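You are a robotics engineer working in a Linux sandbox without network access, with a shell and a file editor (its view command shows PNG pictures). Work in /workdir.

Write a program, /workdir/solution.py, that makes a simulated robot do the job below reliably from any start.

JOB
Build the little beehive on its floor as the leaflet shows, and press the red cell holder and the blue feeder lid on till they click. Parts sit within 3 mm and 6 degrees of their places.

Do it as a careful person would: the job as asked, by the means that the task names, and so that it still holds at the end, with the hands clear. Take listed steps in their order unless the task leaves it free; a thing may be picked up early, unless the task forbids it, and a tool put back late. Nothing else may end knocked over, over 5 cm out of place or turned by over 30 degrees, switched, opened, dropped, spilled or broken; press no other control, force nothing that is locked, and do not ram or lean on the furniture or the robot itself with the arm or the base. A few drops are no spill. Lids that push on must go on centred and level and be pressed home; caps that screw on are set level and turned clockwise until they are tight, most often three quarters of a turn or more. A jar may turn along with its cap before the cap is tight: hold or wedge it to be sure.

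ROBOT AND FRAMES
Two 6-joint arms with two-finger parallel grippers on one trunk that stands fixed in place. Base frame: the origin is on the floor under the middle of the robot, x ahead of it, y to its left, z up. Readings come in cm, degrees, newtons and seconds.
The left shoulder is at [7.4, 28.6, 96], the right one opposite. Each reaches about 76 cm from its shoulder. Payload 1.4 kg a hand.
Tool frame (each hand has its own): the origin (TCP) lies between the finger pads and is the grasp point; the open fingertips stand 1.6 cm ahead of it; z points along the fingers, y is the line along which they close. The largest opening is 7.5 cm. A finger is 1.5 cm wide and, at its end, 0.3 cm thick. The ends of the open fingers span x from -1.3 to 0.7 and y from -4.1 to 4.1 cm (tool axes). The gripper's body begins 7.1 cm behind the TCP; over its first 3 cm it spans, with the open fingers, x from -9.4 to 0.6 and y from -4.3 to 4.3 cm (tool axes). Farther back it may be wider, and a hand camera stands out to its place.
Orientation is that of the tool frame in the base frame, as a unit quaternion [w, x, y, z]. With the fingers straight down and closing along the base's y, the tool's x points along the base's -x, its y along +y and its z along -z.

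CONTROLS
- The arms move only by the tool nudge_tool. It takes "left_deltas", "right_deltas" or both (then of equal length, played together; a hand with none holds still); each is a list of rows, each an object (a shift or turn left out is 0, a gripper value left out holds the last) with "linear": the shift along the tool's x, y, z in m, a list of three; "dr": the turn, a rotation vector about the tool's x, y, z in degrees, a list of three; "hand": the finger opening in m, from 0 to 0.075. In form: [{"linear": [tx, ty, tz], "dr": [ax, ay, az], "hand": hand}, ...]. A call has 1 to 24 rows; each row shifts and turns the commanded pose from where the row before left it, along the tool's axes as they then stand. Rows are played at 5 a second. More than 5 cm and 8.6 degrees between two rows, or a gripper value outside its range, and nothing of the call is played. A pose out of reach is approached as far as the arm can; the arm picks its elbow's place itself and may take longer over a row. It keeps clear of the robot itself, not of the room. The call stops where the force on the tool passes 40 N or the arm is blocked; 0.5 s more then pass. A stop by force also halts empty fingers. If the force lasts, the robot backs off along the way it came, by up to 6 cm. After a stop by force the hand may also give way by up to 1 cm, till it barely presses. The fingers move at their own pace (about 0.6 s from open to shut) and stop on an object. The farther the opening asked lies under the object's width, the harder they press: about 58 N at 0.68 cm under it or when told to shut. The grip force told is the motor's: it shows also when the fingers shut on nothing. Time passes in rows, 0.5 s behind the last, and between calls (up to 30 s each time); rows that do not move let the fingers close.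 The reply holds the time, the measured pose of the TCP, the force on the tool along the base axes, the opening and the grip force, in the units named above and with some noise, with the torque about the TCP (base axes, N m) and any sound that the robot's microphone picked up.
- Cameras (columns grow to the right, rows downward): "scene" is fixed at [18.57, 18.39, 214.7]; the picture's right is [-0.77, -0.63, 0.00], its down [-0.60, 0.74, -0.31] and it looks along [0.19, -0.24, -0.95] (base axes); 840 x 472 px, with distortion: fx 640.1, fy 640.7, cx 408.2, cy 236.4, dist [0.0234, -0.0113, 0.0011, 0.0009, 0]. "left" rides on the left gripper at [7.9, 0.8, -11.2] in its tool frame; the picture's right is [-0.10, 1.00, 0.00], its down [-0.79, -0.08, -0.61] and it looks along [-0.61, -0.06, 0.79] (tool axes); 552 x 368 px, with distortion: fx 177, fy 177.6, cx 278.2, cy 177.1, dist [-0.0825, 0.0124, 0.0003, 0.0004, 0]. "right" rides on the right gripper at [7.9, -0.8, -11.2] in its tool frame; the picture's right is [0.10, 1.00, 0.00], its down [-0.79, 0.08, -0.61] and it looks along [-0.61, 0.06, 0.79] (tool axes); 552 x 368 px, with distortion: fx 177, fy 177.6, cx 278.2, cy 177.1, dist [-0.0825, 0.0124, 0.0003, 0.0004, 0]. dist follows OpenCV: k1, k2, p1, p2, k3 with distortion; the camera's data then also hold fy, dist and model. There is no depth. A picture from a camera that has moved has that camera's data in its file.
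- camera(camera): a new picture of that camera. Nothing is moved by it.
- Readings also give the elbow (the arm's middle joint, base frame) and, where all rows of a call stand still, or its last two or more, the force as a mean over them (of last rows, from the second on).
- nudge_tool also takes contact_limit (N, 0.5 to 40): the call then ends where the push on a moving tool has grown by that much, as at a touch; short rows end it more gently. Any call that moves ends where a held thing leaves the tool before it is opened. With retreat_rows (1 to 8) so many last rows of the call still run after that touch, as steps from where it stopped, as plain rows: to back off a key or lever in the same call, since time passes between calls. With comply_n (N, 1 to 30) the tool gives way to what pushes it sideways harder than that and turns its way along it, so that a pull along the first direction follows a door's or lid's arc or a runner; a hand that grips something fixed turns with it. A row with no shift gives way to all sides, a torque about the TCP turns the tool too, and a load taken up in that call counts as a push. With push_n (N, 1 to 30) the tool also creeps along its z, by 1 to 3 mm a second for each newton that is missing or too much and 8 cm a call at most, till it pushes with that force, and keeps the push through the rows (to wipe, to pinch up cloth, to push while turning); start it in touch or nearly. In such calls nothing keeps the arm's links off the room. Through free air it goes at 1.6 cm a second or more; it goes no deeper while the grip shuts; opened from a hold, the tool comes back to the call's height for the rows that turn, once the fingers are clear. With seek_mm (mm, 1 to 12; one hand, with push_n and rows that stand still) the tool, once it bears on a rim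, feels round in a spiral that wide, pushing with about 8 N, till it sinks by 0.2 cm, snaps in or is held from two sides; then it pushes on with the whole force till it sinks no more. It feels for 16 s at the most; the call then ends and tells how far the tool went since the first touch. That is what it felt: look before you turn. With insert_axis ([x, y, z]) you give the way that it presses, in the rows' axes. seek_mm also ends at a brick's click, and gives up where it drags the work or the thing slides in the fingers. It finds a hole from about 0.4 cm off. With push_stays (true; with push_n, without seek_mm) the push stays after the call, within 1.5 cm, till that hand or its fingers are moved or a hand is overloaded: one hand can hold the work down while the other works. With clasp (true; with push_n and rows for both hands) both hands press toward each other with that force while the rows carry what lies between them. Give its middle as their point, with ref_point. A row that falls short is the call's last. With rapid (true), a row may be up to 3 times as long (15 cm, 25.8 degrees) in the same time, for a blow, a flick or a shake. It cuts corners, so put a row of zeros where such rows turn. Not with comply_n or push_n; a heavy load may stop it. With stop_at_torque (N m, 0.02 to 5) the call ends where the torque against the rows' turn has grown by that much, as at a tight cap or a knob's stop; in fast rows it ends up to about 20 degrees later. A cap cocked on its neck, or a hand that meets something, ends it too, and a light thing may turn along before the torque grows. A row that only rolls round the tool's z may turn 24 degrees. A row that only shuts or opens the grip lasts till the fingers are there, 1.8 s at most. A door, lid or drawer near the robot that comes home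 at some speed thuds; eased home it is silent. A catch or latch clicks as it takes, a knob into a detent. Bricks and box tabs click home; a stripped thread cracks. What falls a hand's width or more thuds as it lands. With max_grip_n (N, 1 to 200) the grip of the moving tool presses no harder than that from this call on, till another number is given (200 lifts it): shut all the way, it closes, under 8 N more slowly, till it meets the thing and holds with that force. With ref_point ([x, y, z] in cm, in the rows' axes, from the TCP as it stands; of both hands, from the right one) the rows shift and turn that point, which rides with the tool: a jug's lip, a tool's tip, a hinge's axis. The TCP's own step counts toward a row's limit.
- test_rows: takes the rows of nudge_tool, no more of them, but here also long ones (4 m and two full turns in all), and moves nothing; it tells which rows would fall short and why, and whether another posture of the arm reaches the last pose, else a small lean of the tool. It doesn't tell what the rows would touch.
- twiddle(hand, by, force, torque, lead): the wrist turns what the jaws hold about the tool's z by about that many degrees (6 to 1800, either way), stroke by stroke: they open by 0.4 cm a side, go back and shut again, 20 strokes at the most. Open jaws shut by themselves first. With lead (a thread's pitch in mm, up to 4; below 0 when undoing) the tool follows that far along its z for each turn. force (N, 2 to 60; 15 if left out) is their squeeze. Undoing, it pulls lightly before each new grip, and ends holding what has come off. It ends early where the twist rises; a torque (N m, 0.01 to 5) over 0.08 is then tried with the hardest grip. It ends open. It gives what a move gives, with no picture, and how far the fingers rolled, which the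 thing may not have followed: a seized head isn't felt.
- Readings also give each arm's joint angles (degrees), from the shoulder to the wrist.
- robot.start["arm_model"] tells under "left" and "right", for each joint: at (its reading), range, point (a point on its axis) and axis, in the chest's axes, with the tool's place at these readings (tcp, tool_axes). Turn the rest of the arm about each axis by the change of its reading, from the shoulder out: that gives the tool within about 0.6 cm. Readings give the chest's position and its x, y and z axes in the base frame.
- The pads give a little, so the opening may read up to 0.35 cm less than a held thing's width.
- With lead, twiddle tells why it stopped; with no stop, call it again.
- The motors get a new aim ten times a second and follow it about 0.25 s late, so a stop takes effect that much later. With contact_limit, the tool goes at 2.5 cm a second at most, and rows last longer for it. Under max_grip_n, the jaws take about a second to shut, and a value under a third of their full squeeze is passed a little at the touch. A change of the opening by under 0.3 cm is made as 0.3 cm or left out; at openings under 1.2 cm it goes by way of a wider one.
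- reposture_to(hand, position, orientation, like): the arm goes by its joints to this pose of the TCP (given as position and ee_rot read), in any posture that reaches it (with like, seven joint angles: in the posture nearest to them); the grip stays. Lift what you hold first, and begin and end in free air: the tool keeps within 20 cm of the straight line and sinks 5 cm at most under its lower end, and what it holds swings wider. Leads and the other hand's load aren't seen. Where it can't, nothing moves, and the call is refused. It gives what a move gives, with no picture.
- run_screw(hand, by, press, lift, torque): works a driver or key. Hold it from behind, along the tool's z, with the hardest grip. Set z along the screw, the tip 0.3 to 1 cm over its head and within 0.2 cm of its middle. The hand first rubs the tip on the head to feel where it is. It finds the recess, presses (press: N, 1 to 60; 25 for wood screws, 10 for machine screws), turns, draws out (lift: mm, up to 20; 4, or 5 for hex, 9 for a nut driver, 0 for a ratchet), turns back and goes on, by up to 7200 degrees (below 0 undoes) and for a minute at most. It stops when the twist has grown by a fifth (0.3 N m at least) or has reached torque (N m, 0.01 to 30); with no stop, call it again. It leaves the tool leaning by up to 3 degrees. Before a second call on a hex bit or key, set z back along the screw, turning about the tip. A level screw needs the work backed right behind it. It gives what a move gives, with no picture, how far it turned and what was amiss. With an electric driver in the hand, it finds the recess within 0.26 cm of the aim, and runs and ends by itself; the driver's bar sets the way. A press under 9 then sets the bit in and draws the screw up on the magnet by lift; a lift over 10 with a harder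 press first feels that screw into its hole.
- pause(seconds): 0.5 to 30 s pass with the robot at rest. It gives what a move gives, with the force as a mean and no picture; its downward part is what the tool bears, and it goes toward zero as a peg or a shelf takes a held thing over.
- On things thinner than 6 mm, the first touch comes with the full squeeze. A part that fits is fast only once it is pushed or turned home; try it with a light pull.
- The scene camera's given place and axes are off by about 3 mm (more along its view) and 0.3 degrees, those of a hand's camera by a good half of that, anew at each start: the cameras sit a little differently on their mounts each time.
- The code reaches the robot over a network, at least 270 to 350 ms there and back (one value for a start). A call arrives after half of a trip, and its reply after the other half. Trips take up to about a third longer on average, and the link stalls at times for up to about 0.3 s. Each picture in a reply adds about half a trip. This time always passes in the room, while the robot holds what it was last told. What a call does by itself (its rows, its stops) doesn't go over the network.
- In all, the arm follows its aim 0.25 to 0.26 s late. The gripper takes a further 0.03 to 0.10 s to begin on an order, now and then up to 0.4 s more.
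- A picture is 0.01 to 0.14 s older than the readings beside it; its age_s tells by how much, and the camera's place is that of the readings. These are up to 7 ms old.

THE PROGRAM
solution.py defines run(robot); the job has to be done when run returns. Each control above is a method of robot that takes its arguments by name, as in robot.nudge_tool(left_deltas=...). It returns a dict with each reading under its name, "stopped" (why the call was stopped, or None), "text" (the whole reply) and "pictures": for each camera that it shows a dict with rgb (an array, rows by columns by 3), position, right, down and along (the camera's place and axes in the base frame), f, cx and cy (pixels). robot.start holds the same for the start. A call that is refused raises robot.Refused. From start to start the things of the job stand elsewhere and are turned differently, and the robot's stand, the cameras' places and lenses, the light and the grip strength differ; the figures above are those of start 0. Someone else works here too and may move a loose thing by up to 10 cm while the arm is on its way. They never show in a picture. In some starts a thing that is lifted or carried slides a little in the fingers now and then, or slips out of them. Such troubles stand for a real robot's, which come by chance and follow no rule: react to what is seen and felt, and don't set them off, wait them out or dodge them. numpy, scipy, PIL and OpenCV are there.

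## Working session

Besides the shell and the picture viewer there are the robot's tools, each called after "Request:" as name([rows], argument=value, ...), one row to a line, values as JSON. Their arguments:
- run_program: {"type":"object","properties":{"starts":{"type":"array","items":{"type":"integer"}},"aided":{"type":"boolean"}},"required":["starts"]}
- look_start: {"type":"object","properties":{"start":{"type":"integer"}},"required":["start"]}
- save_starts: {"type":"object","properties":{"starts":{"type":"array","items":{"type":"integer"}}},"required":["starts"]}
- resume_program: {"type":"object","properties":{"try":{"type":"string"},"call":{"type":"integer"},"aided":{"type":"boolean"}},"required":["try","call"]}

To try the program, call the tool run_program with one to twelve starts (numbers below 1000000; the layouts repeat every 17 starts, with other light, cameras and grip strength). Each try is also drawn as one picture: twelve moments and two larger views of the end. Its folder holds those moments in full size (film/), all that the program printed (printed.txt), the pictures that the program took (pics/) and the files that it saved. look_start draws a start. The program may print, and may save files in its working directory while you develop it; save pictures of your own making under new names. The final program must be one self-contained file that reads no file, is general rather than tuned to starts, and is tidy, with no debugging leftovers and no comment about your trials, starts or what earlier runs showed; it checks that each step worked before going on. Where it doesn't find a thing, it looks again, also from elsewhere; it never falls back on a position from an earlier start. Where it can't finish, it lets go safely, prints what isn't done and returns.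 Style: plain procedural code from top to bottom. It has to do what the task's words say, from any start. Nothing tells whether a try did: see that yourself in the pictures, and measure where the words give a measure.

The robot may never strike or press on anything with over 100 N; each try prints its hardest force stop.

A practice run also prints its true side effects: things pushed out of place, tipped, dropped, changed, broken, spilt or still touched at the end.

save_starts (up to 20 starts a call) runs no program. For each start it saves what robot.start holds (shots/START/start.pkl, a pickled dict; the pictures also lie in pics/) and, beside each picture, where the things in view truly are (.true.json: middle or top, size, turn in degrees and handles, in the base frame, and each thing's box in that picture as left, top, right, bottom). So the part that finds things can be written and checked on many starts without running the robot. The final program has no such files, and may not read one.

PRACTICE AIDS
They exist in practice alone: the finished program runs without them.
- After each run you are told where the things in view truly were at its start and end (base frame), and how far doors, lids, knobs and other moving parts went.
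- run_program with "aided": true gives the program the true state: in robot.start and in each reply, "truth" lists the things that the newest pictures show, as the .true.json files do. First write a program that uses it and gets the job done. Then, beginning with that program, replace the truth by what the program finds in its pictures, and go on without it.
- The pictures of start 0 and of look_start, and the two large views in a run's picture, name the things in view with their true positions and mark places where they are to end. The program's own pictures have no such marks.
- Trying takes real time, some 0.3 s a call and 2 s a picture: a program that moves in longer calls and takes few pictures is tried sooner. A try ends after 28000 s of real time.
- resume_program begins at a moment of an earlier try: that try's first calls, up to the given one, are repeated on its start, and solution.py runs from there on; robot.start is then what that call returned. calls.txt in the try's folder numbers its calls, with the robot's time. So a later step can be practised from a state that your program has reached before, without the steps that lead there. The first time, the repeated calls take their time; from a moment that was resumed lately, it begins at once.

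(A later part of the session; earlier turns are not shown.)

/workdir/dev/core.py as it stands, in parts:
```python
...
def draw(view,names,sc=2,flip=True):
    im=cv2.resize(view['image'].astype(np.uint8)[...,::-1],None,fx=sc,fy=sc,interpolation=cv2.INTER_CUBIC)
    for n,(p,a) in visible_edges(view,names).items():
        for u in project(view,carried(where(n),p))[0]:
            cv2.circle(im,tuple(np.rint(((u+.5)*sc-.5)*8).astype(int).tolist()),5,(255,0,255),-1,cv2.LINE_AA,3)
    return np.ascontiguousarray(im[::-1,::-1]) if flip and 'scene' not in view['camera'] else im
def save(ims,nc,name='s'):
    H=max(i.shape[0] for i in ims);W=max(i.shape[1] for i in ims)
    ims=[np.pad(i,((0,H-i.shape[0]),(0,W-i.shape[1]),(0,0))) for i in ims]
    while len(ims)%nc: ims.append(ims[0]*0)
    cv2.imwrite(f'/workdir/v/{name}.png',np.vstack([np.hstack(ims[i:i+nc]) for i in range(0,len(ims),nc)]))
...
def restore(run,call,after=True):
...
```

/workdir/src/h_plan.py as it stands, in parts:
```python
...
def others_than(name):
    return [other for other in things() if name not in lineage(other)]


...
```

Request:
run_program(starts=[1,2,3,8,9,11,15,16], aided=true)

```text
start 1: the program ran to its end; ended at 382 s after 169 calls; force stops 0; side effects: none; picture: runs/014_start1/film.png
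truly, at the start (base frame, cm): hive floor middle [62.2, -10.4, 75.9], turned 12.0 degrees; floor grille middle [37.6, -0.6, 74.8], turned -87.0 degrees; entrance block middle [31.5, 8.1, 74.8], turned 83.0 degrees; brood box middle [62.2, -31.7, 78.9], turned -79.0 degrees; comb frame middle [40.1, -19.6, 79.0], turned -88.0 degrees; comb frame middle [40.2, -23.0, 79.0], turned -88.0 degrees; comb frame middle [40.4, -29.8, 79.0], turned -88.0 degrees; comb frame middle [40.5, -33.2, 79.0], turned -88.0 degrees; dummy board middle [40.3, -26.4, 79.0], turned -88.0 degrees; crown board middle [41.0, 17.0, 75.2], turned -90.0 degrees; feeder dish middle [35.4, -10.8, 75.5], turned -98.0 degrees; feeder cup middle [50.0, -26.2, 74.9], turned 16.0 degrees; hive roof middle [60.0, 19.7, 77.9], turned -72.0 degrees; queen cell holder middle [46.2, 2.9, 75.0], turned -39.0 degrees; feeder lid middle [42.7, 31.5, 74.9], turned 154.0 degrees; frame stand middle [40.3, -26.4, 78.1], turned -88.0 degrees
truly, at the end (base frame, cm): hive floor middle [61.5, -10.6, 75.9], turned 11.0 degrees; floor grille middle [54.4, 37.1, 74.8], turned 0.0 degrees; entrance block middle [31.5, 8.1, 74.8], turned 83.0 degrees; brood box middle [62.2, -31.7, 78.9], turned -79.0 degrees; comb frame middle [40.1, -19.6, 79.0], turned -88.0 degrees; comb frame middle [40.2, -23.0, 79.0], turned -88.0 degrees; comb frame middle [40.4, -29.8, 79.0], turned -88.0 degrees; comb frame middle [40.5, -33.2, 79.0], turned -88.0 degrees; dummy board middle [40.3, -26.4, 79.0], turned -88.0 degrees; crown board middle [41.0, 17.0, 75.2], turned -90.0 degrees; feeder dish middle [57.4, 2.1, 75.5], turned 3.0 degrees; feeder cup middle [50.0, -26.2, 74.9], turned 16.0 degrees; hive roof middle [60.0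, 19.7, 77.9], turned -72.0 degrees; queen cell holder middle [51.5, -37.7, 75.0], turned -69.0 degrees; feeder lid middle [42.7, 31.5, 74.9], turned 154.0 degrees; frame stand middle [40.3, -26.4, 78.1], turned -88.0 degrees
Setback: the right hand is blocked
Setback: the right arm was hindered
Setback: the right arm was hindered
Setback: the right hand is blocked
Setback: the right arm was hindered
Setback: the right hand is blocked
Not done: grille, block, box, frame 1, frame 2, frame 3, frame 4, dummy, crown, holder, dish, cup, lid, roof
e "solution.py", line 1915, in run
    try: _run(Spy(robot))
         ~~~~^^^^^^^^^^^^
  File "solution.py", line 1830, in run
    park(robot, hand)
    ~~~~^^^^^^^^^^^^^
  File "solution.py", line 1300, in park
    travel(robot, hand, REST[hand])
    ~~~~~~^^^^^^^^^^^^^^^^^^^^^^^^^
  File "solution.py", line 1866, in g
    r = f(*a, **k); after(r, *a, **k); return r
  File "solution.py", line 1293, in travel
    reply = play(robot, hand, commands, opening)
  File "solution.py", line 1269, in play
    raise Trouble(f"the {hand} arm was hindered")
<run_path>.Trouble: the right arm was hindered

built 0 cpu 62

start 2: the program ran to its end; ended at 2003 s after 967 calls; force stops 0; side effects: hive gate is still touched; picture: runs/014_start2/film.png
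truly, at the start (base frame, cm): hive floor middle [59.9, -7.8, 75.9], turned 87.0 degrees; floor grille middle [32.3, 0.8, 74.8], turned -18.0 degrees; entrance block middle [41.7, -5.6, 74.8], turned -93.0 degrees; brood box middle [58.4, -31.6, 78.9], turned -167.0 degrees; comb frame middle [39.4, -21.8, 79.0], turned -90.0 degrees; comb frame middle [39.4, -25.2, 79.0], turned -90.0 degrees; comb frame middle [39.4, -32.0, 79.0], turned -90.0 degrees; comb frame middle [39.4, -35.4, 79.0], turned -90.0 degrees; dummy board middle [39.4, -28.6, 79.0], turned -90.0 degrees; crown board middle [36.5, 19.5, 75.2], turned -85.0 degrees; feeder dish middle [30.6, -13.1, 75.5], turned -96.0 degrees; feeder cup middle [46.4, -8.3, 74.9], turned -90.0 degrees; hive roof middle [60.4, 27.7, 77.9], turned 107.0 degrees; queen cell holder middle [47.7, -0.4, 75.0], turned -24.0 degrees; feeder lid middle [34.0, 36.8, 74.9], turned 70.0 degrees; frame stand middle [39.4, -28.6, 78.1], turned -90.0 degrees
truly, at the end (base frame, cm): hive floor middle [40.7, -8.6, 75.9], turned -14.0 degrees; floor grille middle [41.1, -7.1, 75.6], turned 166.0 degrees; entrance block middle [22.9, -34.3, 102.5], turned -106.0 degrees; brood box middle [58.4, -31.6, 78.9], turned -167.0 degrees; comb frame middle [39.5, -21.6, 79.0], turned -89.0 degrees; comb frame middle [39.6, -24.9, 79.0], turned -88.0 degrees; comb frame middle [39.7, -31.9, 79.0], turned -89.0 degrees; comb frame middle [39.8, -35.3, 79.0], turned -89.0 degrees; dummy board middle [39.7, -28.4, 79.0], turned -89.0 degrees; crown board middle [36.5, 19.5, 75.2], turned -85.0 degrees; feeder dish middle [60.4, 6.6, 75.5], turned -7.0 degrees; feeder cup middle [30.3, -35.4, 74.9], turned 52.0 degrees; hive roof middle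 [60.4, 27.7, 77.9], turned 107.0 degrees; queen cell holder middle [52.3, -20.8, 75.0], turned -102.0 degrees; frame stand middle [39.7, -28.4, 78.1], turned -89.0 degrees; cream spout middle [51.4, 49.0, 76.2], turned -90.0 degrees
Setback: the right hand is blocked
Setback: the block won't go in
Setback: the block won't go in
Setback: the block won't go in
Setback: the block won't go in
Setback: the right hand is blocked
Not done: block, box, frame 1, frame 2, frame 3, frame 4, dummy, crown, holder, dish, cup, lid, roof
built 1 cpu 194

start 3: the program ran to its end; ended at 2295 s after 1155 calls; force stops 0; side effects: none; picture: runs/014_start3/film.png
truly, at the start (base frame, cm): hive floor middle [49.0, -6.6, 75.9], turned -100.0 degrees; floor grille middle [27.0, 2.4, 74.8], turned 169.0 degrees; entrance block middle [37.0, 2.1, 74.8], turned -94.0 degrees; brood box middle [50.5, -31.7, 78.9], turned 74.0 degrees; comb frame middle [31.7, -20.5, 79.0], turned -85.0 degrees; comb frame middle [32.0, -23.9, 79.0], turned -85.0 degrees; comb frame middle [32.6, -30.7, 79.0], turned -85.0 degrees; comb frame middle [32.9, -34.0, 79.0], turned -85.0 degrees; dummy board middle [32.3, -27.3, 79.0], turned -85.0 degrees; crown board middle [31.6, 17.7, 75.2], turned -92.0 degrees; feeder dish middle [24.4, -8.9, 75.5], turned -137.0 degrees; feeder cup middle [51.7, 10.5, 74.9], turned -137.0 degrees; hive roof middle [50.4, 25.4, 77.9], turned -1.0 degrees; queen cell holder middle [32.1, -9.6, 75.0], turned 164.0 degrees; feeder lid middle [32.4, 35.4, 74.9], turned 58.0 degrees; frame stand middle [32.3, -27.3, 78.1], turned -85.0 degrees
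truly, at the end (base frame, cm): hive floor middle [34.3, -6.1, 75.9], turned -90.0 degrees; entrance block middle [29.9, -6.2, 76.2], turned -90.0 degrees; brood box middle [35.7, -6.1, 81.9], turned 90.0 degrees; hive roof middle [35.8, -6.2, 89.3], turned -90.0 degrees; frame stand middle [32.3, -27.3, 78.1], turned -85.0 degrees; float middle [29.0, 47.0, 75.1], turned -90.0 degrees; bowl hood middle [29.0, 56.5, 77.4], turned -90.0 degrees; cream spout middle [46.4, 49.0, 76.2], turned -90.0 degrees
Setback: the right hand is blocked
Setback: the crown slipped out of the fingers
Setback: the holder doesn't sit right
Setback: the holder doesn't sit right
Setback: the holder doesn't sit right
SKIP holder
Setback: the roof doesn't sit right
Setback: the roof doesn't sit right
Setback: the roof doesn't sit right
SKIP roof
built 14 cpu 321

start 8: the program ran to its end; ended at 1862 s after 939 calls; force stops 0; side effects: none; picture: runs/014_start8/film.png
truly, at the start (base frame, cm): hive floor middle [67.1, -5.8, 75.9], turned -109.0 degrees; floor grille middle [41.5, 0.5, 74.8], turned -83.0 degrees; entrance block middle [51.5, 2.1, 74.8], turned 36.0 degrees; brood box middle [69.7, -29.0, 78.9], turned -97.0 degrees; comb frame middle [43.6, -20.9, 79.0], turned -88.0 degrees; comb frame middle [43.7, -24.3, 79.0], turned -88.0 degrees; comb frame middle [43.9, -31.1, 79.0], turned -88.0 degrees; comb frame middle [44.0, -34.5, 79.0], turned -88.0 degrees; dummy board middle [43.8, -27.7, 79.0], turned -88.0 degrees; crown board middle [47.5, 19.1, 75.2], turned -84.0 degrees; feeder dish middle [42.9, -13.9, 75.5], turned -84.0 degrees; feeder cup middle [55.8, -33.6, 74.9], turned 5.0 degrees; hive roof middle [67.3, 24.0, 77.9],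 turned -96.0 degrees; queen cell holder middle [52.5, -9.9, 75.0], turned -113.0 degrees; feeder lid middle [44.4, 39.0, 74.9], turned -107.0 degrees; bowl hood middle [44.0, 56.5, 77.4], turned -90.0 degrees
truly, at the end (base frame, cm): hive floor middle [44.8, -4.8, 75.9], turned -89.0 degrees; entrance block middle [40.4, -4.9, 76.2], turned 91.0 degrees; brood box middle [46.4, -4.7, 81.9], turned -89.0 degrees; comb frame middle [43.9, -20.5, 78.9], turned -100.0 degrees; comb frame middle [43.8, -24.3, 79.0], turned -89.0 degrees; crown board middle [46.5, -4.7, 87.2], turned 91.0 degrees; feeder dish middle [46.6, -9.0, 87.7], turned -101.0 degrees; hive roof middle [68.8, 24.5, 77.9], turned -109.0 degrees; queen cell holder middle [46.3, 0.1, 87.2], turned -146.0 degrees; feeder lid middle [46.6, -9.0, 89.7], turned -123.0 degrees; frame stand middle [43.9, -27.7, 78.1], turned -89.0 degrees; float middle [44.0, 47.0, 75.1], turned -90.0 degrees; bowl hood middle [44.0, 56.5, 77.4], turned -90.0 degrees
Setback: the left hand is blocked
Setback: the right hand is blocked
Setback: the right hand is blocked
Setback: there is no room for the frame 1
SKIP frame 1
Setback: there is no room for the frame 2
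Setback: there is no room for the frame 2
Setback: there is no room for the frame 2
SKIP frame 2
Setback: the fingers missed the roof
Setback: the left hand is blocked
Setback: the fingers missed the roof
SKIP roof
built 14 cpu 241

start 9: the program ran to its end; ended at 927 s after 419 calls; force stops 0; side effects: hive gate is still touched; picture: runs/014_start9/film.png
truly, at the start (base frame, cm): hive floor middle [48.3, -5.9, 75.9], turned -80.0 degrees; floor grille middle [33.7, -0.9, 74.8], turned -87.0 degrees; entrance block middle [64.3, -10.5, 74.8], turned -94.0 degrees; brood box middle [56.3, -27.5, 78.9], turned 2.0 degrees; comb frame middle [38.4, -23.1, 79.0], turned -88.0 degrees; comb frame middle [38.5, -26.5, 79.0], turned -88.0 degrees; comb frame middle [38.7, -33.3, 79.0], turned -88.0 degrees; comb frame middle [38.8, -36.7, 79.0], turned -88.0 degrees; dummy board middle [38.6, -29.9, 79.0], turned -88.0 degrees; crown board middle [36.0, 15.3, 75.2], turned 6.0 degrees; feeder dish middle [29.9, -14.6, 75.5], turned -111.0 degrees; feeder cup middle [49.0, -38.3, 74.9], turned 155.0 degrees; hive roof middle [54.9, 20.6, 77.9], turned -89.0 degrees; queen cell holder middle [28.3, -31.2, 75.0], turned -65.0 degrees; feeder lid middle [37.6, 36.8, 74.9], turned 120.0 degrees; frame stand middle [38.6, -29.9, 78.1], turned -88.0 degrees
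truly, at the end (base frame, cm): hive floor middle [48.3, -6.0, 75.9], turned -79.0 degrees; floor grille middle [49.9, -5.7, 75.6], turned -79.0 degrees; entrance block middle [22.4, 34.3, 104.1], turned 16.0 degrees; brood box middle [56.4, -27.9, 78.9], turned 6.0 degrees; comb frame middle [36.0, -23.0, 75.2], turned 94.0 degrees; comb frame middle [35.9, -27.5, 79.0], turned -85.0 degrees; comb frame middle [37.1, -34.1, 79.0], turned -86.0 degrees; comb frame middle [37.4, -37.2, 79.0], turned -85.0 degrees; dummy board middle [36.5, -31.1, 79.2], turned -88.0 degrees; crown board middle [36.0, 15.3, 75.2], turned 6.0 degrees; feeder dish middle [29.9, -14.6, 75.5], turned -111.0 degrees; feeder cup middle [49.0, -38.3, 74.9], turned 155.0 degrees; hive roof middle [54.9, 20.6, 77.9], turned -89.0 degrees; queen cell holder middle [28.3, -31.2, 75.0], turned -65.0 degrees; feeder lid middle [37.6, 36.8, 74.9], turned 120.0 degrees; frame stand middle [36.5, -30.7, 78.1], turned -86.0 degrees
Setback: the left hand is blocked
Setback: it found no way there; nothing moved
Setback: it found no way there; nothing moved
Setback: it found no way there; nothing moved
Setback: it found no way there; nothing moved
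Setback: the left hand is blocked
Not done: block, box, frame 1, frame 2, frame 3, frame 4, dummy, crown, holder, dish, cup, lid, roof
built 1 cpu 94

start 11: the program ran to its end; ended at 1525 s after 708 calls; force stops 0; side effects: hive dummy is still touched; picture: runs/014_start11/film.png
truly, at the start (base frame, cm): hive floor middle [62.8, -16.3, 75.9], turned -86.0 degrees; floor grille middle [42.7, -12.4, 74.8], turned -86.0 degrees; entrance block middle [50.7, -14.8, 74.8], turned -73.0 degrees; brood box middle [70.9, -40.9, 78.9], turned -90.0 degrees; comb frame middle [47.4, -32.6, 79.0], turned -85.0 degrees; comb frame middle [47.7, -36.0, 79.0], turned -85.0 degrees; comb frame middle [48.3, -42.8, 79.0], turned -85.0 degrees; comb frame middle [48.6, -46.1, 79.0], turned -85.0 degrees; dummy board middle [48.0, -39.4, 79.0], turned -85.0 degrees; crown board middle [44.5, 8.6, 75.2], turned -85.0 degrees; feeder dish middle [38.7, -24.0, 75.5], turned -133.0 degrees; feeder cup middle [37.5, -34.5, 74.9], turned 14.0 degrees; hive roof middle [63.0, 7.5, 77.9], turned -96.0 degrees; queen cell holder middle [48.7, -21.6, 75.0], turned -96.0 degrees; feeder lid middle [45.7, 24.9, 74.9], turned 88.0 degrees; frame stand middle [48.0, -39.4, 78.1], turned -85.0 degrees
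truly, at the end (base frame, cm): hive floor middle [46.6, -14.6, 75.9], turned -101.0 degrees; entrance block middle [42.2, -13.7, 76.2], turned -101.0 degrees; brood box middle [48.1, -14.9, 81.9], turned -101.0 degrees; comb frame middle [48.7, -11.8, 82.1], turned -101.0 degrees; comb frame middle [48.1, -14.8, 82.1], turned -101.0 degrees; comb frame middle [47.5, -17.7, 82.1], turned -101.0 degrees; comb frame middle [46.9, -20.7, 82.1], turned -101.0 degrees; dummy board middle [20.3, -33.4, 101.6], turned -109.0 degrees; crown board middle [44.5, 8.6, 75.2], turned -85.0 degrees; feeder dish middle [58.9, -33.0, 75.5], turned -86.0 degrees; feeder cup middle [37.5, -34.5, 74.9], turned 14.0 degrees; hive roof middle [63.0, 7.5, 77.9], turned -96.0 degrees; queen cell holder middle [57.9, -40.7, 75.2], turned -76.0 degrees; feeder lid middle [45.7, 24.9, 74.9], turned 88.0 degrees; bowl hood middle [44.0, 46.5, 77.4], turned -90.0 degrees; float middle [44.0, 37.0, 75.1], turned -90.0 degrees
Setback: the right arm was hindered
Setback: the frame 2 slipped out of the fingers
Setback: the right hand is blocked
Setback: the right hand is blocked
Setback: the right hand is blocked
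Setback: the right hand is blocked
Setback: the right hand is blocked
Setback: the right hand is blocked
Not done: dummy, crown, holder, dish, cup, lid, roof
built 7 cpu 208

start 15: the program ran to its end; ended at 2253 s after 1085 calls; force stops 0; side effects: none; picture: runs/014_start15/film.png
truly, at the start (base frame, cm): hive floor middle [62.7, -12.4, 75.9], turned -178.0 degrees; floor grille middle [42.8, -1.9, 74.8], turned -81.0 degrees; entrance block middle [52.5, 1.0, 74.8], turned -2.0 degrees; brood box middle [62.3, -33.4, 78.9], turned -87.0 degrees; comb frame middle [44.1, -26.6, 79.0], turned -88.0 degrees; comb frame middle [44.2, -30.0, 79.0], turned -88.0 degrees; comb frame middle [44.4, -36.8, 79.0], turned -88.0 degrees; comb frame middle [44.5, -40.2, 79.0], turned -88.0 degrees; dummy board middle [44.3, -33.4, 79.0], turned -88.0 degrees; crown board middle [46.2, 16.8, 75.2], turned -86.0 degrees; feeder dish middle [42.2, -19.6, 75.5], turned -102.0 degrees; feeder cup middle [49.5, -18.6, 74.9], turned -81.0 degrees; hive roof middle [66.7, 15.2, 77.9], turned -102.0 degrees; queen cell holder middle [49.8, -10.5, 75.0], turned -115.0 degrees; feeder lid middle [44.5, 32.0, 74.9], turned 134.0 degrees; frame stand middle [44.3, -33.4, 78.1], turned -88.0 degrees
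truly, at the end (base frame, cm): hive floor middle [45.0, -3.9, 75.9], turned -90.0 degrees; entrance block middle [40.5, -3.9, 76.2], turned -91.0 degrees; brood box middle [46.4, -3.9, 81.9], turned -91.0 degrees; hive roof middle [46.4, -3.9, 89.3], turned -91.0 degrees; frame stand middle [44.3, -33.4, 78.1], turned -88.0 degrees; float middle [44.0, 42.0, 75.1], turned -90.0 degrees; bowl hood middle [44.0, 51.5, 77.4], turned -90.0 degrees
Setback: the right hand is blocked
Setback: the fingers missed the roof
Setback: the roof doesn't sit right
Setback: the roof won't go in
Setback: the roof doesn't sit right
SKIP roof
built 14 cpu 309

start 16: the program ran to its end; ended at 2110 s after 1004 calls; force stops 0; side effects: hive gate is still touched; picture: runs/014_start16/film.png
truly, at the start (base frame, cm): hive floor middle [62.4, -8.9, 75.9], turned 11.0 degrees; floor grille middle [36.8, 0.9, 74.8], turned -89.0 degrees; entrance block middle [45.9, -4.5, 74.8], turned -116.0 degrees; brood box middle [64.8, -30.6, 78.9], turned -83.0 degrees; comb frame middle [42.0, -23.5, 79.0], turned -84.0 degrees; comb frame middle [42.4, -26.8, 79.0], turned -84.0 degrees; comb frame middle [43.1, -33.6, 79.0], turned -84.0 degrees; comb frame middle [43.5, -37.0, 79.0], turned -84.0 degrees; dummy board middle [42.8, -30.2, 79.0], turned -84.0 degrees; crown board middle [40.5, 17.8, 75.2], turned 83.0 degrees; feeder dish middle [38.0, -14.0, 75.5], turned -69.0 degrees; feeder cup middle [32.1, -32.8, 74.9], turned 71.0 degrees; hive roof middle [60.4, 10.8, 77.9], turned 180.0 degrees; queen cell holder middle [47.9, -16.4, 75.0], turned -180.0 degrees; feeder lid middle [44.8, 35.5, 74.9], turned -97.0 degrees; frame stand middle [42.8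, -30.2, 78.1], turned -84.0 degrees
truly, at the end (base frame, cm): hive floor middle [45.3, -8.5, 75.9], turned -2.0 degrees; floor grille middle [45.2, -6.9, 75.6], turned -2.0 degrees; entrance block middle [22.5, -34.6, 105.0], turned 163.0 degrees; brood box middle [64.8, -30.6, 78.9], turned -83.0 degrees; comb frame middle [42.0, -23.5, 79.0], turned -84.0 degrees; comb frame middle [42.4, -26.8, 79.0], turned -84.0 degrees; comb frame middle [43.1, -33.6, 79.0], turned -84.0 degrees; comb frame middle [43.5, -37.0, 79.0], turned -84.0 degrees; dummy board middle [42.8, -30.2, 79.0], turned -84.0 degrees; crown board middle [40.5, 17.8, 75.2], turned 83.0 degrees; feeder dish middle [34.3, 34.3, 75.5], turned -67.0 degrees; feeder cup middle [32.1, -32.8, 74.9], turned 71.0 degrees; hive roof middle [60.4, 10.8, 77.9], turned 180.0 degrees; queen cell holder middle [51.5, -22.9, 75.0], turned 135.0 degrees; feeder lid middle [44.8, 35.5, 74.9], turned -97.0 degrees; frame stand middle [42.8, -30.2, 78.1], turned -84.0 degrees
Setback: the right hand is blocked
Setback: the right hand is blocked
Setback: the right hand is blocked
Setback: the right hand is blocked
Setback: the block won't go in
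Setback: the block won't go in
Not done: block, box, frame 1, frame 2, frame 3, frame 4, dummy, crown, holder, dish, cup, lid, roof
built 1 cpu 243
```

```bash
cd /workdir; for s in 1 2 3 8; do echo "=== $s"; grep -n -B7 "TROUBLE.*blocked" runs/014_start$s/trace.txt | cut -c1-215 | head -18; done
```

```text
=== 1
91-[84 184s] === set_down holder None
92-[84 184s] plan floor ('right', '1.9 pitch 15 open 3.8 (0, 0)')
93-[87 193s] travel right [ 20.  81.  10.  92. -15. -81.] err [-0.11 -2.48 12.38 -8.86 -0.37  0.15]
94-[88 193s] look 0.5s all 0.79 r:0.86,2.4 | floor n979 s0.76 c0.62 e0.76 d0.16,0.0
95-[89 196s]    creep r  ask [-0.11  0.25  0.62] got [0.19 0.23 0.67] dq [ 0.42  0.   -1.41  1.3   0.36  0.47] err [-0.29 -0.6   1.02 -1.18 -0.47  0.03]
96-[90 198s]    creep r  ask [-0.33  0.01  0.02] got [-0.26  0.02  0.59] dq [0.3 0.  0.  0.7 0.5 0. ] err [-0.02  0.7  -2.72  1.87  0.   -0.  ]
97-[91 200s]    creep r  ask [-0.21 -0.08 -0.66] got [0.55 0.23 0.73] dq [0.   0.78 0.   0.   0.   0.  ] err [ 0.03 -0.93 -1.51  0.03 -0.01  0.11]
98:[91 200s] TROUBLE the right hand is blocked
--
132-[127 274s] site [42. -6. 74.] -90.00000000000001 []
133-[127 274s] plan floor ('right', '1.9 pitch 15 open 3.8 (0, 0)')
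134-[130 290s] travel right [ 20.  81.  10.  93. -16. -81.] err [-0.29 -3.46 14.61 -8.08  0.79  0.39]
135-[131 290s] look 0.4s all 0.79 r:1.06,1.3 | floor n961 s0.76 c0.61 e0.76 d0.03,0.1
136-[132 294s]    creep r  ask [0.98 1.56 0.45] got [0.87 0.56 0.05] dq [ 1.07  1.69 -4.87  0.   -0.75  0.38] err [-0.76 -0.81  2.66 -1.02  0.84  0.33]
137-[133 296s]    creep r  ask [-0.01  0.98  0.31] got [0.97 2.09 1.04] dq [ 0.79  0.   -0.79  0.   -0.75  0.  ] err [ 0.6  -2.16  2.36 -3.68 -0.65 -0.11]
138-[134 298s]    creep r  ask [-0.77 -1.09 -0.78] got [-0.66 -0.51 -0.93] dq [-0.61  4.88 -7.99  6.72  0.61  0.  ] err [ 0.39 -1.73  3.82 -3.02 -0.5  -0.5 ]
139:[134 298s] TROUBLE the right hand is blocked
--
=== 2
215-[204 464s] look 0.2s all 0.80 r:0.08,0.1 | block n74 s0.95 c0.97 e0.91 d0.19,1.6
216-[204 464s] === pick block None
217-[207 474s] travel right [ 17.  20. 126.  34.  -5.  46.] err [-0.23 -0.58  0.9   0.22 -0.34  0.14]
218-[208 474s] look 0.5s all 0.81 r:0.49,1.1 | block n71 s0.97 c0.93 e0.93 d0.04,0.5
219-[209 478s]    creep r  ask [ 0.5   0.67 -3.14] got [ 0.35  0.04 -1.1 ] dq [ 0.59  6.76  0.   -6.29 -0.77  0.  ] err [-0.27 -3.83 -0.98  5.18  1.62  0.59]
220-[210 481s]    creep r  ask [ 0.07  0.6  -2.08] got [-0.21  0.08 -0.11] dq [ 0.28  3.91  0.88 -5.06 -1.61 -0.59] err [ 0.06 -3.49 -1.07  5.45  1.69  0.6 ]
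221-[211 483s]    creep r  ask [ 0.26  0.53 -1.98] got [-0.05 -0.03 -0.03] dq [ 0.    3.48  1.05 -5.42 -1.59 -0.58] err [-0.01 -3.46 -0.97  5.4   1.6   0.48]
222:[211 483s] TROUBLE the right hand is blocked
--
873-[956 1974s] travel left [-39.  45. 148. -72.  43. 102.] err [ 2.58 -0.3  -0.36 -4.55 -7.7   0.43]
874-[958 1974s] look 1.2s all 0.65 l:0.43,1.3 r:0.37,1.3 | block n130 s0.82 c0.90 e0.81 d0.07,0.3 MISS [ 0.24  1.65  4.56  3.36 -0.2   2.06] | floor n902 s0.38 c0.53 e0.43 d0.20,0.4
875-[958 1974s] look BOLD2.5 1.3s all 0.71 l:0.36,1.2 r:0.37,1.2 | block n131 s0.98 c0.93 e0.95 d0.33,0.5 MISS [ 1.42  0.72  4.8   3.56 -0.17 -7.78] | floor n966 s0.55 c0.61 e0.56 d0.81,9.2
876-[958 1974s] look BOLD5 1.3s all 0.72 l:0.76,0.9 r:0.43,1.4 | block n129 s0.96 c0.93 e0.94 d0.05,1.3 MISS [ 1.44  0.51  4.52  4.11  0.55 -7.84] | floor n968 s0.59 c0.65 e0.61 d1.10,9.3
877-[959 1982s]    creep r  ask [ 1.53  0.25 -2.36] got [ 1.37  0.69 -1.4 ] dq [-0.61  0.9   3.33 -7.89 -0.77 -8.58] err [-0.7  -0.88 -1.43  2.08 -3.33 -0.52]
878-[960 1984s]    creep r  ask [ 0.1  -0.48 -0.98] got [0.09 0.04 0.08] dq [ 0.69  0.81  1.53 -2.18  3.29  0.46] err [-0.37 -1.06 -1.21  1.67 -2.41 -0.25]
879-[961 1986s]    creep r  ask [ 0.02 -0.52 -1.05] got [ 0.02  0.07 -0.04] dq [ 0.34  1.01  1.28 -1.71  2.31  0.  ] err [-0.24 -1.37 -0.6   0.83 -2.21  0.  ]
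880:[961 1986s] TROUBLE the right hand is blocked
=== 3
492-[507 1028s]    creep r  ask [ 0.31  0.13 -0.84] got [ 0.05  0.15 -0.96] dq [-0.4   0.    1.96 -2.34 -0.58  0.  ] err [ 0.26 -0.03  0.36  0.1  -0.    0.  ]
493-[508 1030s]    creep r  ask [0.21 0.02 0.17] got [ 0.14 -0.09  0.06] dq [ 0.    0.   -0.45  0.    0.43  0.  ] err [ 0.06 -0.04  0.32 -0.    0.25 -0.1 ]
494-[510 1030s] look 1.1s all 0.81 l:0.02,0.1 r:0.05,0.1 | dummy n294 s0.76 c0.85 e0.75 d0.05,0.2 MISS [ 0.09 -0.11  9.05  0.5  -0.66  0.2 ] | floor n296 s0.74 c0.61 e0.77 d0.04,0.2 | box n664 s0.82 c0.66 e0.79 d0.0
495-[511 1035s]    creep r  ask [ 0.35  0.23 -3.36] got [-0.04 -0.03 -2.5 ] dq [-0.36  0.    7.76 -7.63 -0.66  0.  ] err [-0.13 -0.97 -0.34  1.4  -0.54  0.09]
496-[512 1037s]    creep r  ask [ 0.37  0.2  -0.87] got [ 0.04 -0.02 -0.02] dq [ 0.    1.19  0.   -1.11  0.35  0.  ] err [-0.05 -1.16 -0.01  1.08 -0.33 -0.  ]
497-[513 1039s]    creep r  ask [ 0.31  0.24 -0.85] got [-0.01  0.07 -0.02] dq [ 0.    1.18  0.   -1.14  0.   -0.58] err [ 0.04 -1.11 -0.05  1.01 -0.22 -0.01]
498-[514 1041s]    creep r  ask [ 0.35  0.14 -0.83] got [ 0.07  0.01 -0.02] dq [ 0.    1.13  0.   -0.97  0.45  0.  ] err [-0.04 -1.05 -0.09  0.93 -0.43  0.  ]
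499:[514 1041s] TROUBLE the right hand is blocked
=== 8
218-[216 456s] === pick block None
219-[219 466s] travel left [-44.  56.  61.  56.   9.  41.] err [ 0.11 -0.28  0.23 -0.09 -0.67 -0.45]
220-[221 473s] travel right [  6.  21. 143. -30. -37.  51.] err [-0.94 -2.16 -0.82 -1.97  0.36  0.95]
221-[223 473s] look 1.4s all 0.78 l:0.81,1.0 r:0.29,0.4 | block n94 s0.89 c0.77 e0.87 d0.20,0.7 MISS [ 1.35 -0.51  3.29  0.45 -2.23  1.18] | floor n1193 s0.79 c0.63 e0.78 d0.06,0.0
222-[224 477s]    creep l  ask [-0.45 -1.28 -1.06] got [ 0.1  -0.28 -0.77] dq [-1.03  0.    2.39 -4.24  1.28  0.  ] err [ 1.02 -0.43  0.17  0.71 -0.87 -0.1 ]
223-[225 480s]    creep l  ask [-0.57 -0.99 -0.28] got [-0.08 -0.07  0.02] dq [-1.03  0.    0.65 -1.43  0.84  0.  ] err [ 0.93 -0.1  -0.5   1.29 -0.84 -0.31]
224-[226 482s]    creep l  ask [-0.48 -0.93 -0.29] got [-0.04 -0.01  0.04] dq [-0.92  0.86 -0.96  0.    0.86  0.37] err [ 0.89 -0.7   0.55  0.46 -0.85 -0.47]
225:[226 482s] TROUBLE the left hand is blocked
--
333-[350 719s]    creep r  ask [-0.57 -0.04 -0.16] got [-0.03  0.09 -0.03] dq [0.29 0.   0.   1.38 0.36 0.  ] err [-0.08  0.06 -0.03 -1.33 -0.2   0.01]
334-[351 719s] look 0.5s all 0.75 r:0.14,0.2 | stand n283 s0.71 c0.98 e0.76 d0.00,0.1 | frame 1 n89 s0.55 c0.86 e0.57 d0.02,0.4
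335-[351 719s] look BOLD2.5 0.5s all 0.75 r:0.14,0.2 | stand n291 s0.66 c0.98 e0.76 d0.01,0.1 | frame 1 n93 s0.60 c0.86 e0.62 d0.06,0.7
336-[351 719s] look BOLD5 0.5s all 0.75 r:0.13,0.2 | stand n297 s0.66 c0.98 e0.76 d0.01,0.1 | frame 1 n88 s0.62 c0.86 e0.64 d0.09,0.9
337-[352 724s]    creep r  ask [-0.54 -0.13 -2.29] got [ 0.1   0.14 -1.71] dq [ 0.    1.94  2.9  -3.77  0.    0.  ] err [ 0.04 -0.34 -0.57 -0.67 -0.27  0.09]
338-[353 726s]    creep r  ask [-0.68 -0.17 -0.58] got [-0.05  0.02 -0.1 ] dq [0.   0.63 0.   1.4  0.   0.  ] err [-0.09 -0.48 -0.02 -1.33 -0.31  0.  ]
339-[354 728s]    creep r  ask [-0.63 -0.2  -0.51] got [ 0.05  0.11 -0.03] dq [ 0.    0.    1.02  0.    0.   -0.55] err [ 0.   -0.05 -0.75 -0.6  -0.4   0.25]
340:[354 728s] TROUBLE the right hand is blocked
--
```

```bash
cd /workdir && cat > dev/show.py <<'EOF'
"""show.py run call [call...] : overlays of the looks at these calls"""
from core import *
run=sys.argv[1];ims=[]
for c in sys.argv[2:]:
    V,e=restore(run,int(c))
    for v in V:
        if 'scene' in v['camera']: continue
        im=draw(v,others_than('leaflet'),2);cv2.putText(im,f"{e[1]} {v['camera']}",(10,25),0,.8,(255,255,255),2);ims.append(im)
save(ims,2)
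EOF
cd dev; python show.py 014_start2 208; cp ../v/s.png ../v/a.png;  python show.py 014_start8 223 351; cp ../v/s.png ../v/b.png; python -c "
import cv2,numpy as np
a=cv2.imread('/workdir/v/a.png');b=cv2.imread('/workdir/v/b.png');b[736:,1104:]=a[:736,:1104];cv2.imwrite('/workdir/v/s.png',b)"; grep -v creep ../runs/014_start2/trace.txt | cut -c1-200 | sed -n 1,110p | grep -v " look "
```

```text
[2 4s] travel left [ 15. -32. 110.  78.   0.   0.] err [-0.3  -0.61 -0.31 -0.29 -0.4  -0.5 ]
[4 8s] travel right [-15. -32. 110.  78.   0.   0.] err [-0.1  -0.2  -0.43 -0.62  0.2  -0.1 ]
[7 8s] find leaflet 1 0.41 [ 71.55 -11.36  74.  ] -88
[7 8s] find roof 1 0.33 [76.13 60.25 74.  ] 0
[7 8s] find crown 1 0.04 [68.66 -2.48 74.  ] 38
[7 8s] find floor 1 0.38 [58.12 -6.96 74.  ] 87
[7 8s] find stand 1 0.66 [ 39.23 -27.98  74.  ] 90
[7 8s] find box 1 0.77 [ 58.32 -30.94  74.  ] 14
[7 8s] find roof 3 0.55 [60.12 28.59 74.  ] 107
[7 8s] find crown 3 0.51 [36.17 20.08 74.  ] -85
[7 8s] find grille 3 0.78 [32.11  1.24 74.  ] -18
[7 8s] find dish 3 0.78 [ 30.4  -12.46  74.  ] -29
[7 8s] find lid 3 0.87 [33.76 37.37 74.  ] 8
[7 8s] find block 3 0.49 [41.48 -4.97 74.  ] 88
[7 8s] find holder 3 0.85 [47.4   0.28 74.  ] -11
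[7 8s] find cup 3 0.87 [46.17 -7.58 74.  ] -5
[9 22s] travel left [-22. -10.  92.  80.   0.   0.] err [-0.32 -0.2   0.48 -0.51  0.21  0.2 ]
[11 26s] travel right [ 22. -10.  92.  80.   0.   0.] err [-0.25 -0.28  0.43 -0.49 -0.06  0.39]
[14 26s] site [40. -4. 74.] -30.00000000000003 ['grille', 'dish', 'block', 'holder', 'cup']
[14 26s] plan grille ('left', '0.7 pitch 7 open 3.5 (0, 0)')
[14 26s] plan grille ('left', '0.7 pitch 7 open 3.5 (0, 0)')
[16 41s] travel left [-43.  53.  72.  65.   5. -24.] err [ 0.01 -0.89  0.77  0.19 -0.39  0.62]
[23 54s] grip left 0 1.12 56.3
[25 57s] === pick grille None
[28 69s] travel left [-32.  58.  59.  66.  -6.  88.] err [-0.41 -0.83  0.33  0.18  0.57 -0.64]
[35 83s] grip left 3.3000000000000003 3.3 0.2
[38 88s] === set_down grille None
[38 88s] plan dish ('left', '2.1 pitch 38 open 7.5 (0, 0)')
[38 88s] plan dish ('left', '2.1 pitch 38 open 7.5 (0, 0)')
[40 96s] travel left [-51.  47.  79.  40.  37.  63.] err [ 0.25 -0.11 -1.05  0.83 -0.72  0.39]
[46 108s] grip left 0 5.79 56.1
[48 110s] === pick dish None
[51 122s] travel left [-21.  55.  68.  20.   9.   7.] err [-0.21 -0.74 -0.08  0.42  0.05  0.4 ]
[58 136s] grip left 8.2 7.49 0.2
[61 141s] === set_down dish None
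[61 141s] plan block ('right', '1.2 pitch 0 open 7.5 (0, 0)')
[61 141s] plan block ('right', '1.2 pitch 0 open 7.5 (0, 0)')
[61 141s] plan block ('right', '1.2 pitch 0 open 7.5 (0, 0)')
[61 141s] plan block ('right', '1.6 pitch 7 open 7.5 (0, 0)')
[61 141s] plan block ('right', '2.0 pitch 8 open 7.5 (0, 0)')
[61 141s] plan block ('right', '1.3 pitch 0 open 7.5 (0, 0)')
[61 141s] plan block ('right', '1.3 pitch 0 open 7.5 (0, 0)')
[63 148s] travel right [33. 49. 71. 54.  1. 34.] err [-0.35 -1.02  0.81 -0.19 -0.5  -0.42]
[71 163s] grip right 0 6.72 56.0
[73 166s] === pick block None
[76 177s] travel right [-30.  20. 124.  30.  -1.  60.] err [ 0.46 -0.23  0.35  0.41  0.52 -0.33]
[81 186s] grip right 9.0 7.49 0.0
[84 192s] === set_down block None
[84 192s] plan holder ('right', '0.5 pitch 15 open 5.199999999999999 (0, 0)')
[84 192s] plan holder ('right', '0.5 pitch 15 open 5.199999999999999 (0, 0)')
[86 199s] travel left [ 15. -32. 110.  78.   0.   0.] err [-0.05 -0.92 -0.18 -0.45  0.25  0.19]
[89 208s] travel right [37. 49. 68. 42.  3.  3.] err [-0.06 -1.11  0.81 -0.03 -0.43  0.39]
[95 219s] grip right 0 2.46 55.9
[97 221s] === pick holder None
[100 231s] travel right [15. 41. 85. 39. 17. 58.] err [ 0.17 -0.57  0.3   0.57 -0.82 -0.66]
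[106 243s] grip right 5.0 4.96 0.0
[109 248s] === set_down holder None
[109 248s] plan cup ('right', '1.0 pitch 30 open 4.9 (0, 0)')
[109 248s] plan cup ('right', '1.0 pitch 30 open 4.9 (0, 0)')
[112 259s] travel right [ 48.  49.  83.  46.  31. -81.] err [-0.39 -1.05  0.67 -0.07 -1.1   0.09]
[117 268s] grip right 0 2.34 56.0
[119 271s] === pick cup None
[123 289s] travel right [-38.  26. 125.  42. -21.  48.] err [ 0.21 -0.14 -0.28  0.62  0.99 -0.48]
[128 299s] grip right 3.1 3.14 0.1
[131 304s] === set_down cup None
[131 304s] plan floor ('right', '1.0 pitch 22 open 3.4 (0, 0)')
[134 315s] travel right [ 24.  48.  68.  46. -18. -60.] err [-0.3  -0.74 -0.05  0.6  -0.48  0.41]
[141 328s] grip right 0 0.96 55.8
[143 331s] === pick floor None
[146 344s] travel right [44. 47. 75. 46. 23. 73.] err [-0.29 -0.25  0.71 -0.72 -1.56  0.01]
[151 354s] grip right 3.2 3.17 0.1
[154 359s] === set_down floor None
[154 359s] plan grille ('left', '0.9 pitch 15 open 3.5 (0, 0)')
[154 359s] plan grille ('left', '0.9 pitch 15 open 3.5 (0, 0)')
[156 367s] travel right [-15. -32. 110.  78.   0.   0.] err [-0.34 -0.67 -0.38 -0.42  0.54 -0.51]
[158 373s] travel left [-24.  58.  57.  66. -12. -84.] err [-0.18 -0.96  0.84 -0.03  0.67  0.33]
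```

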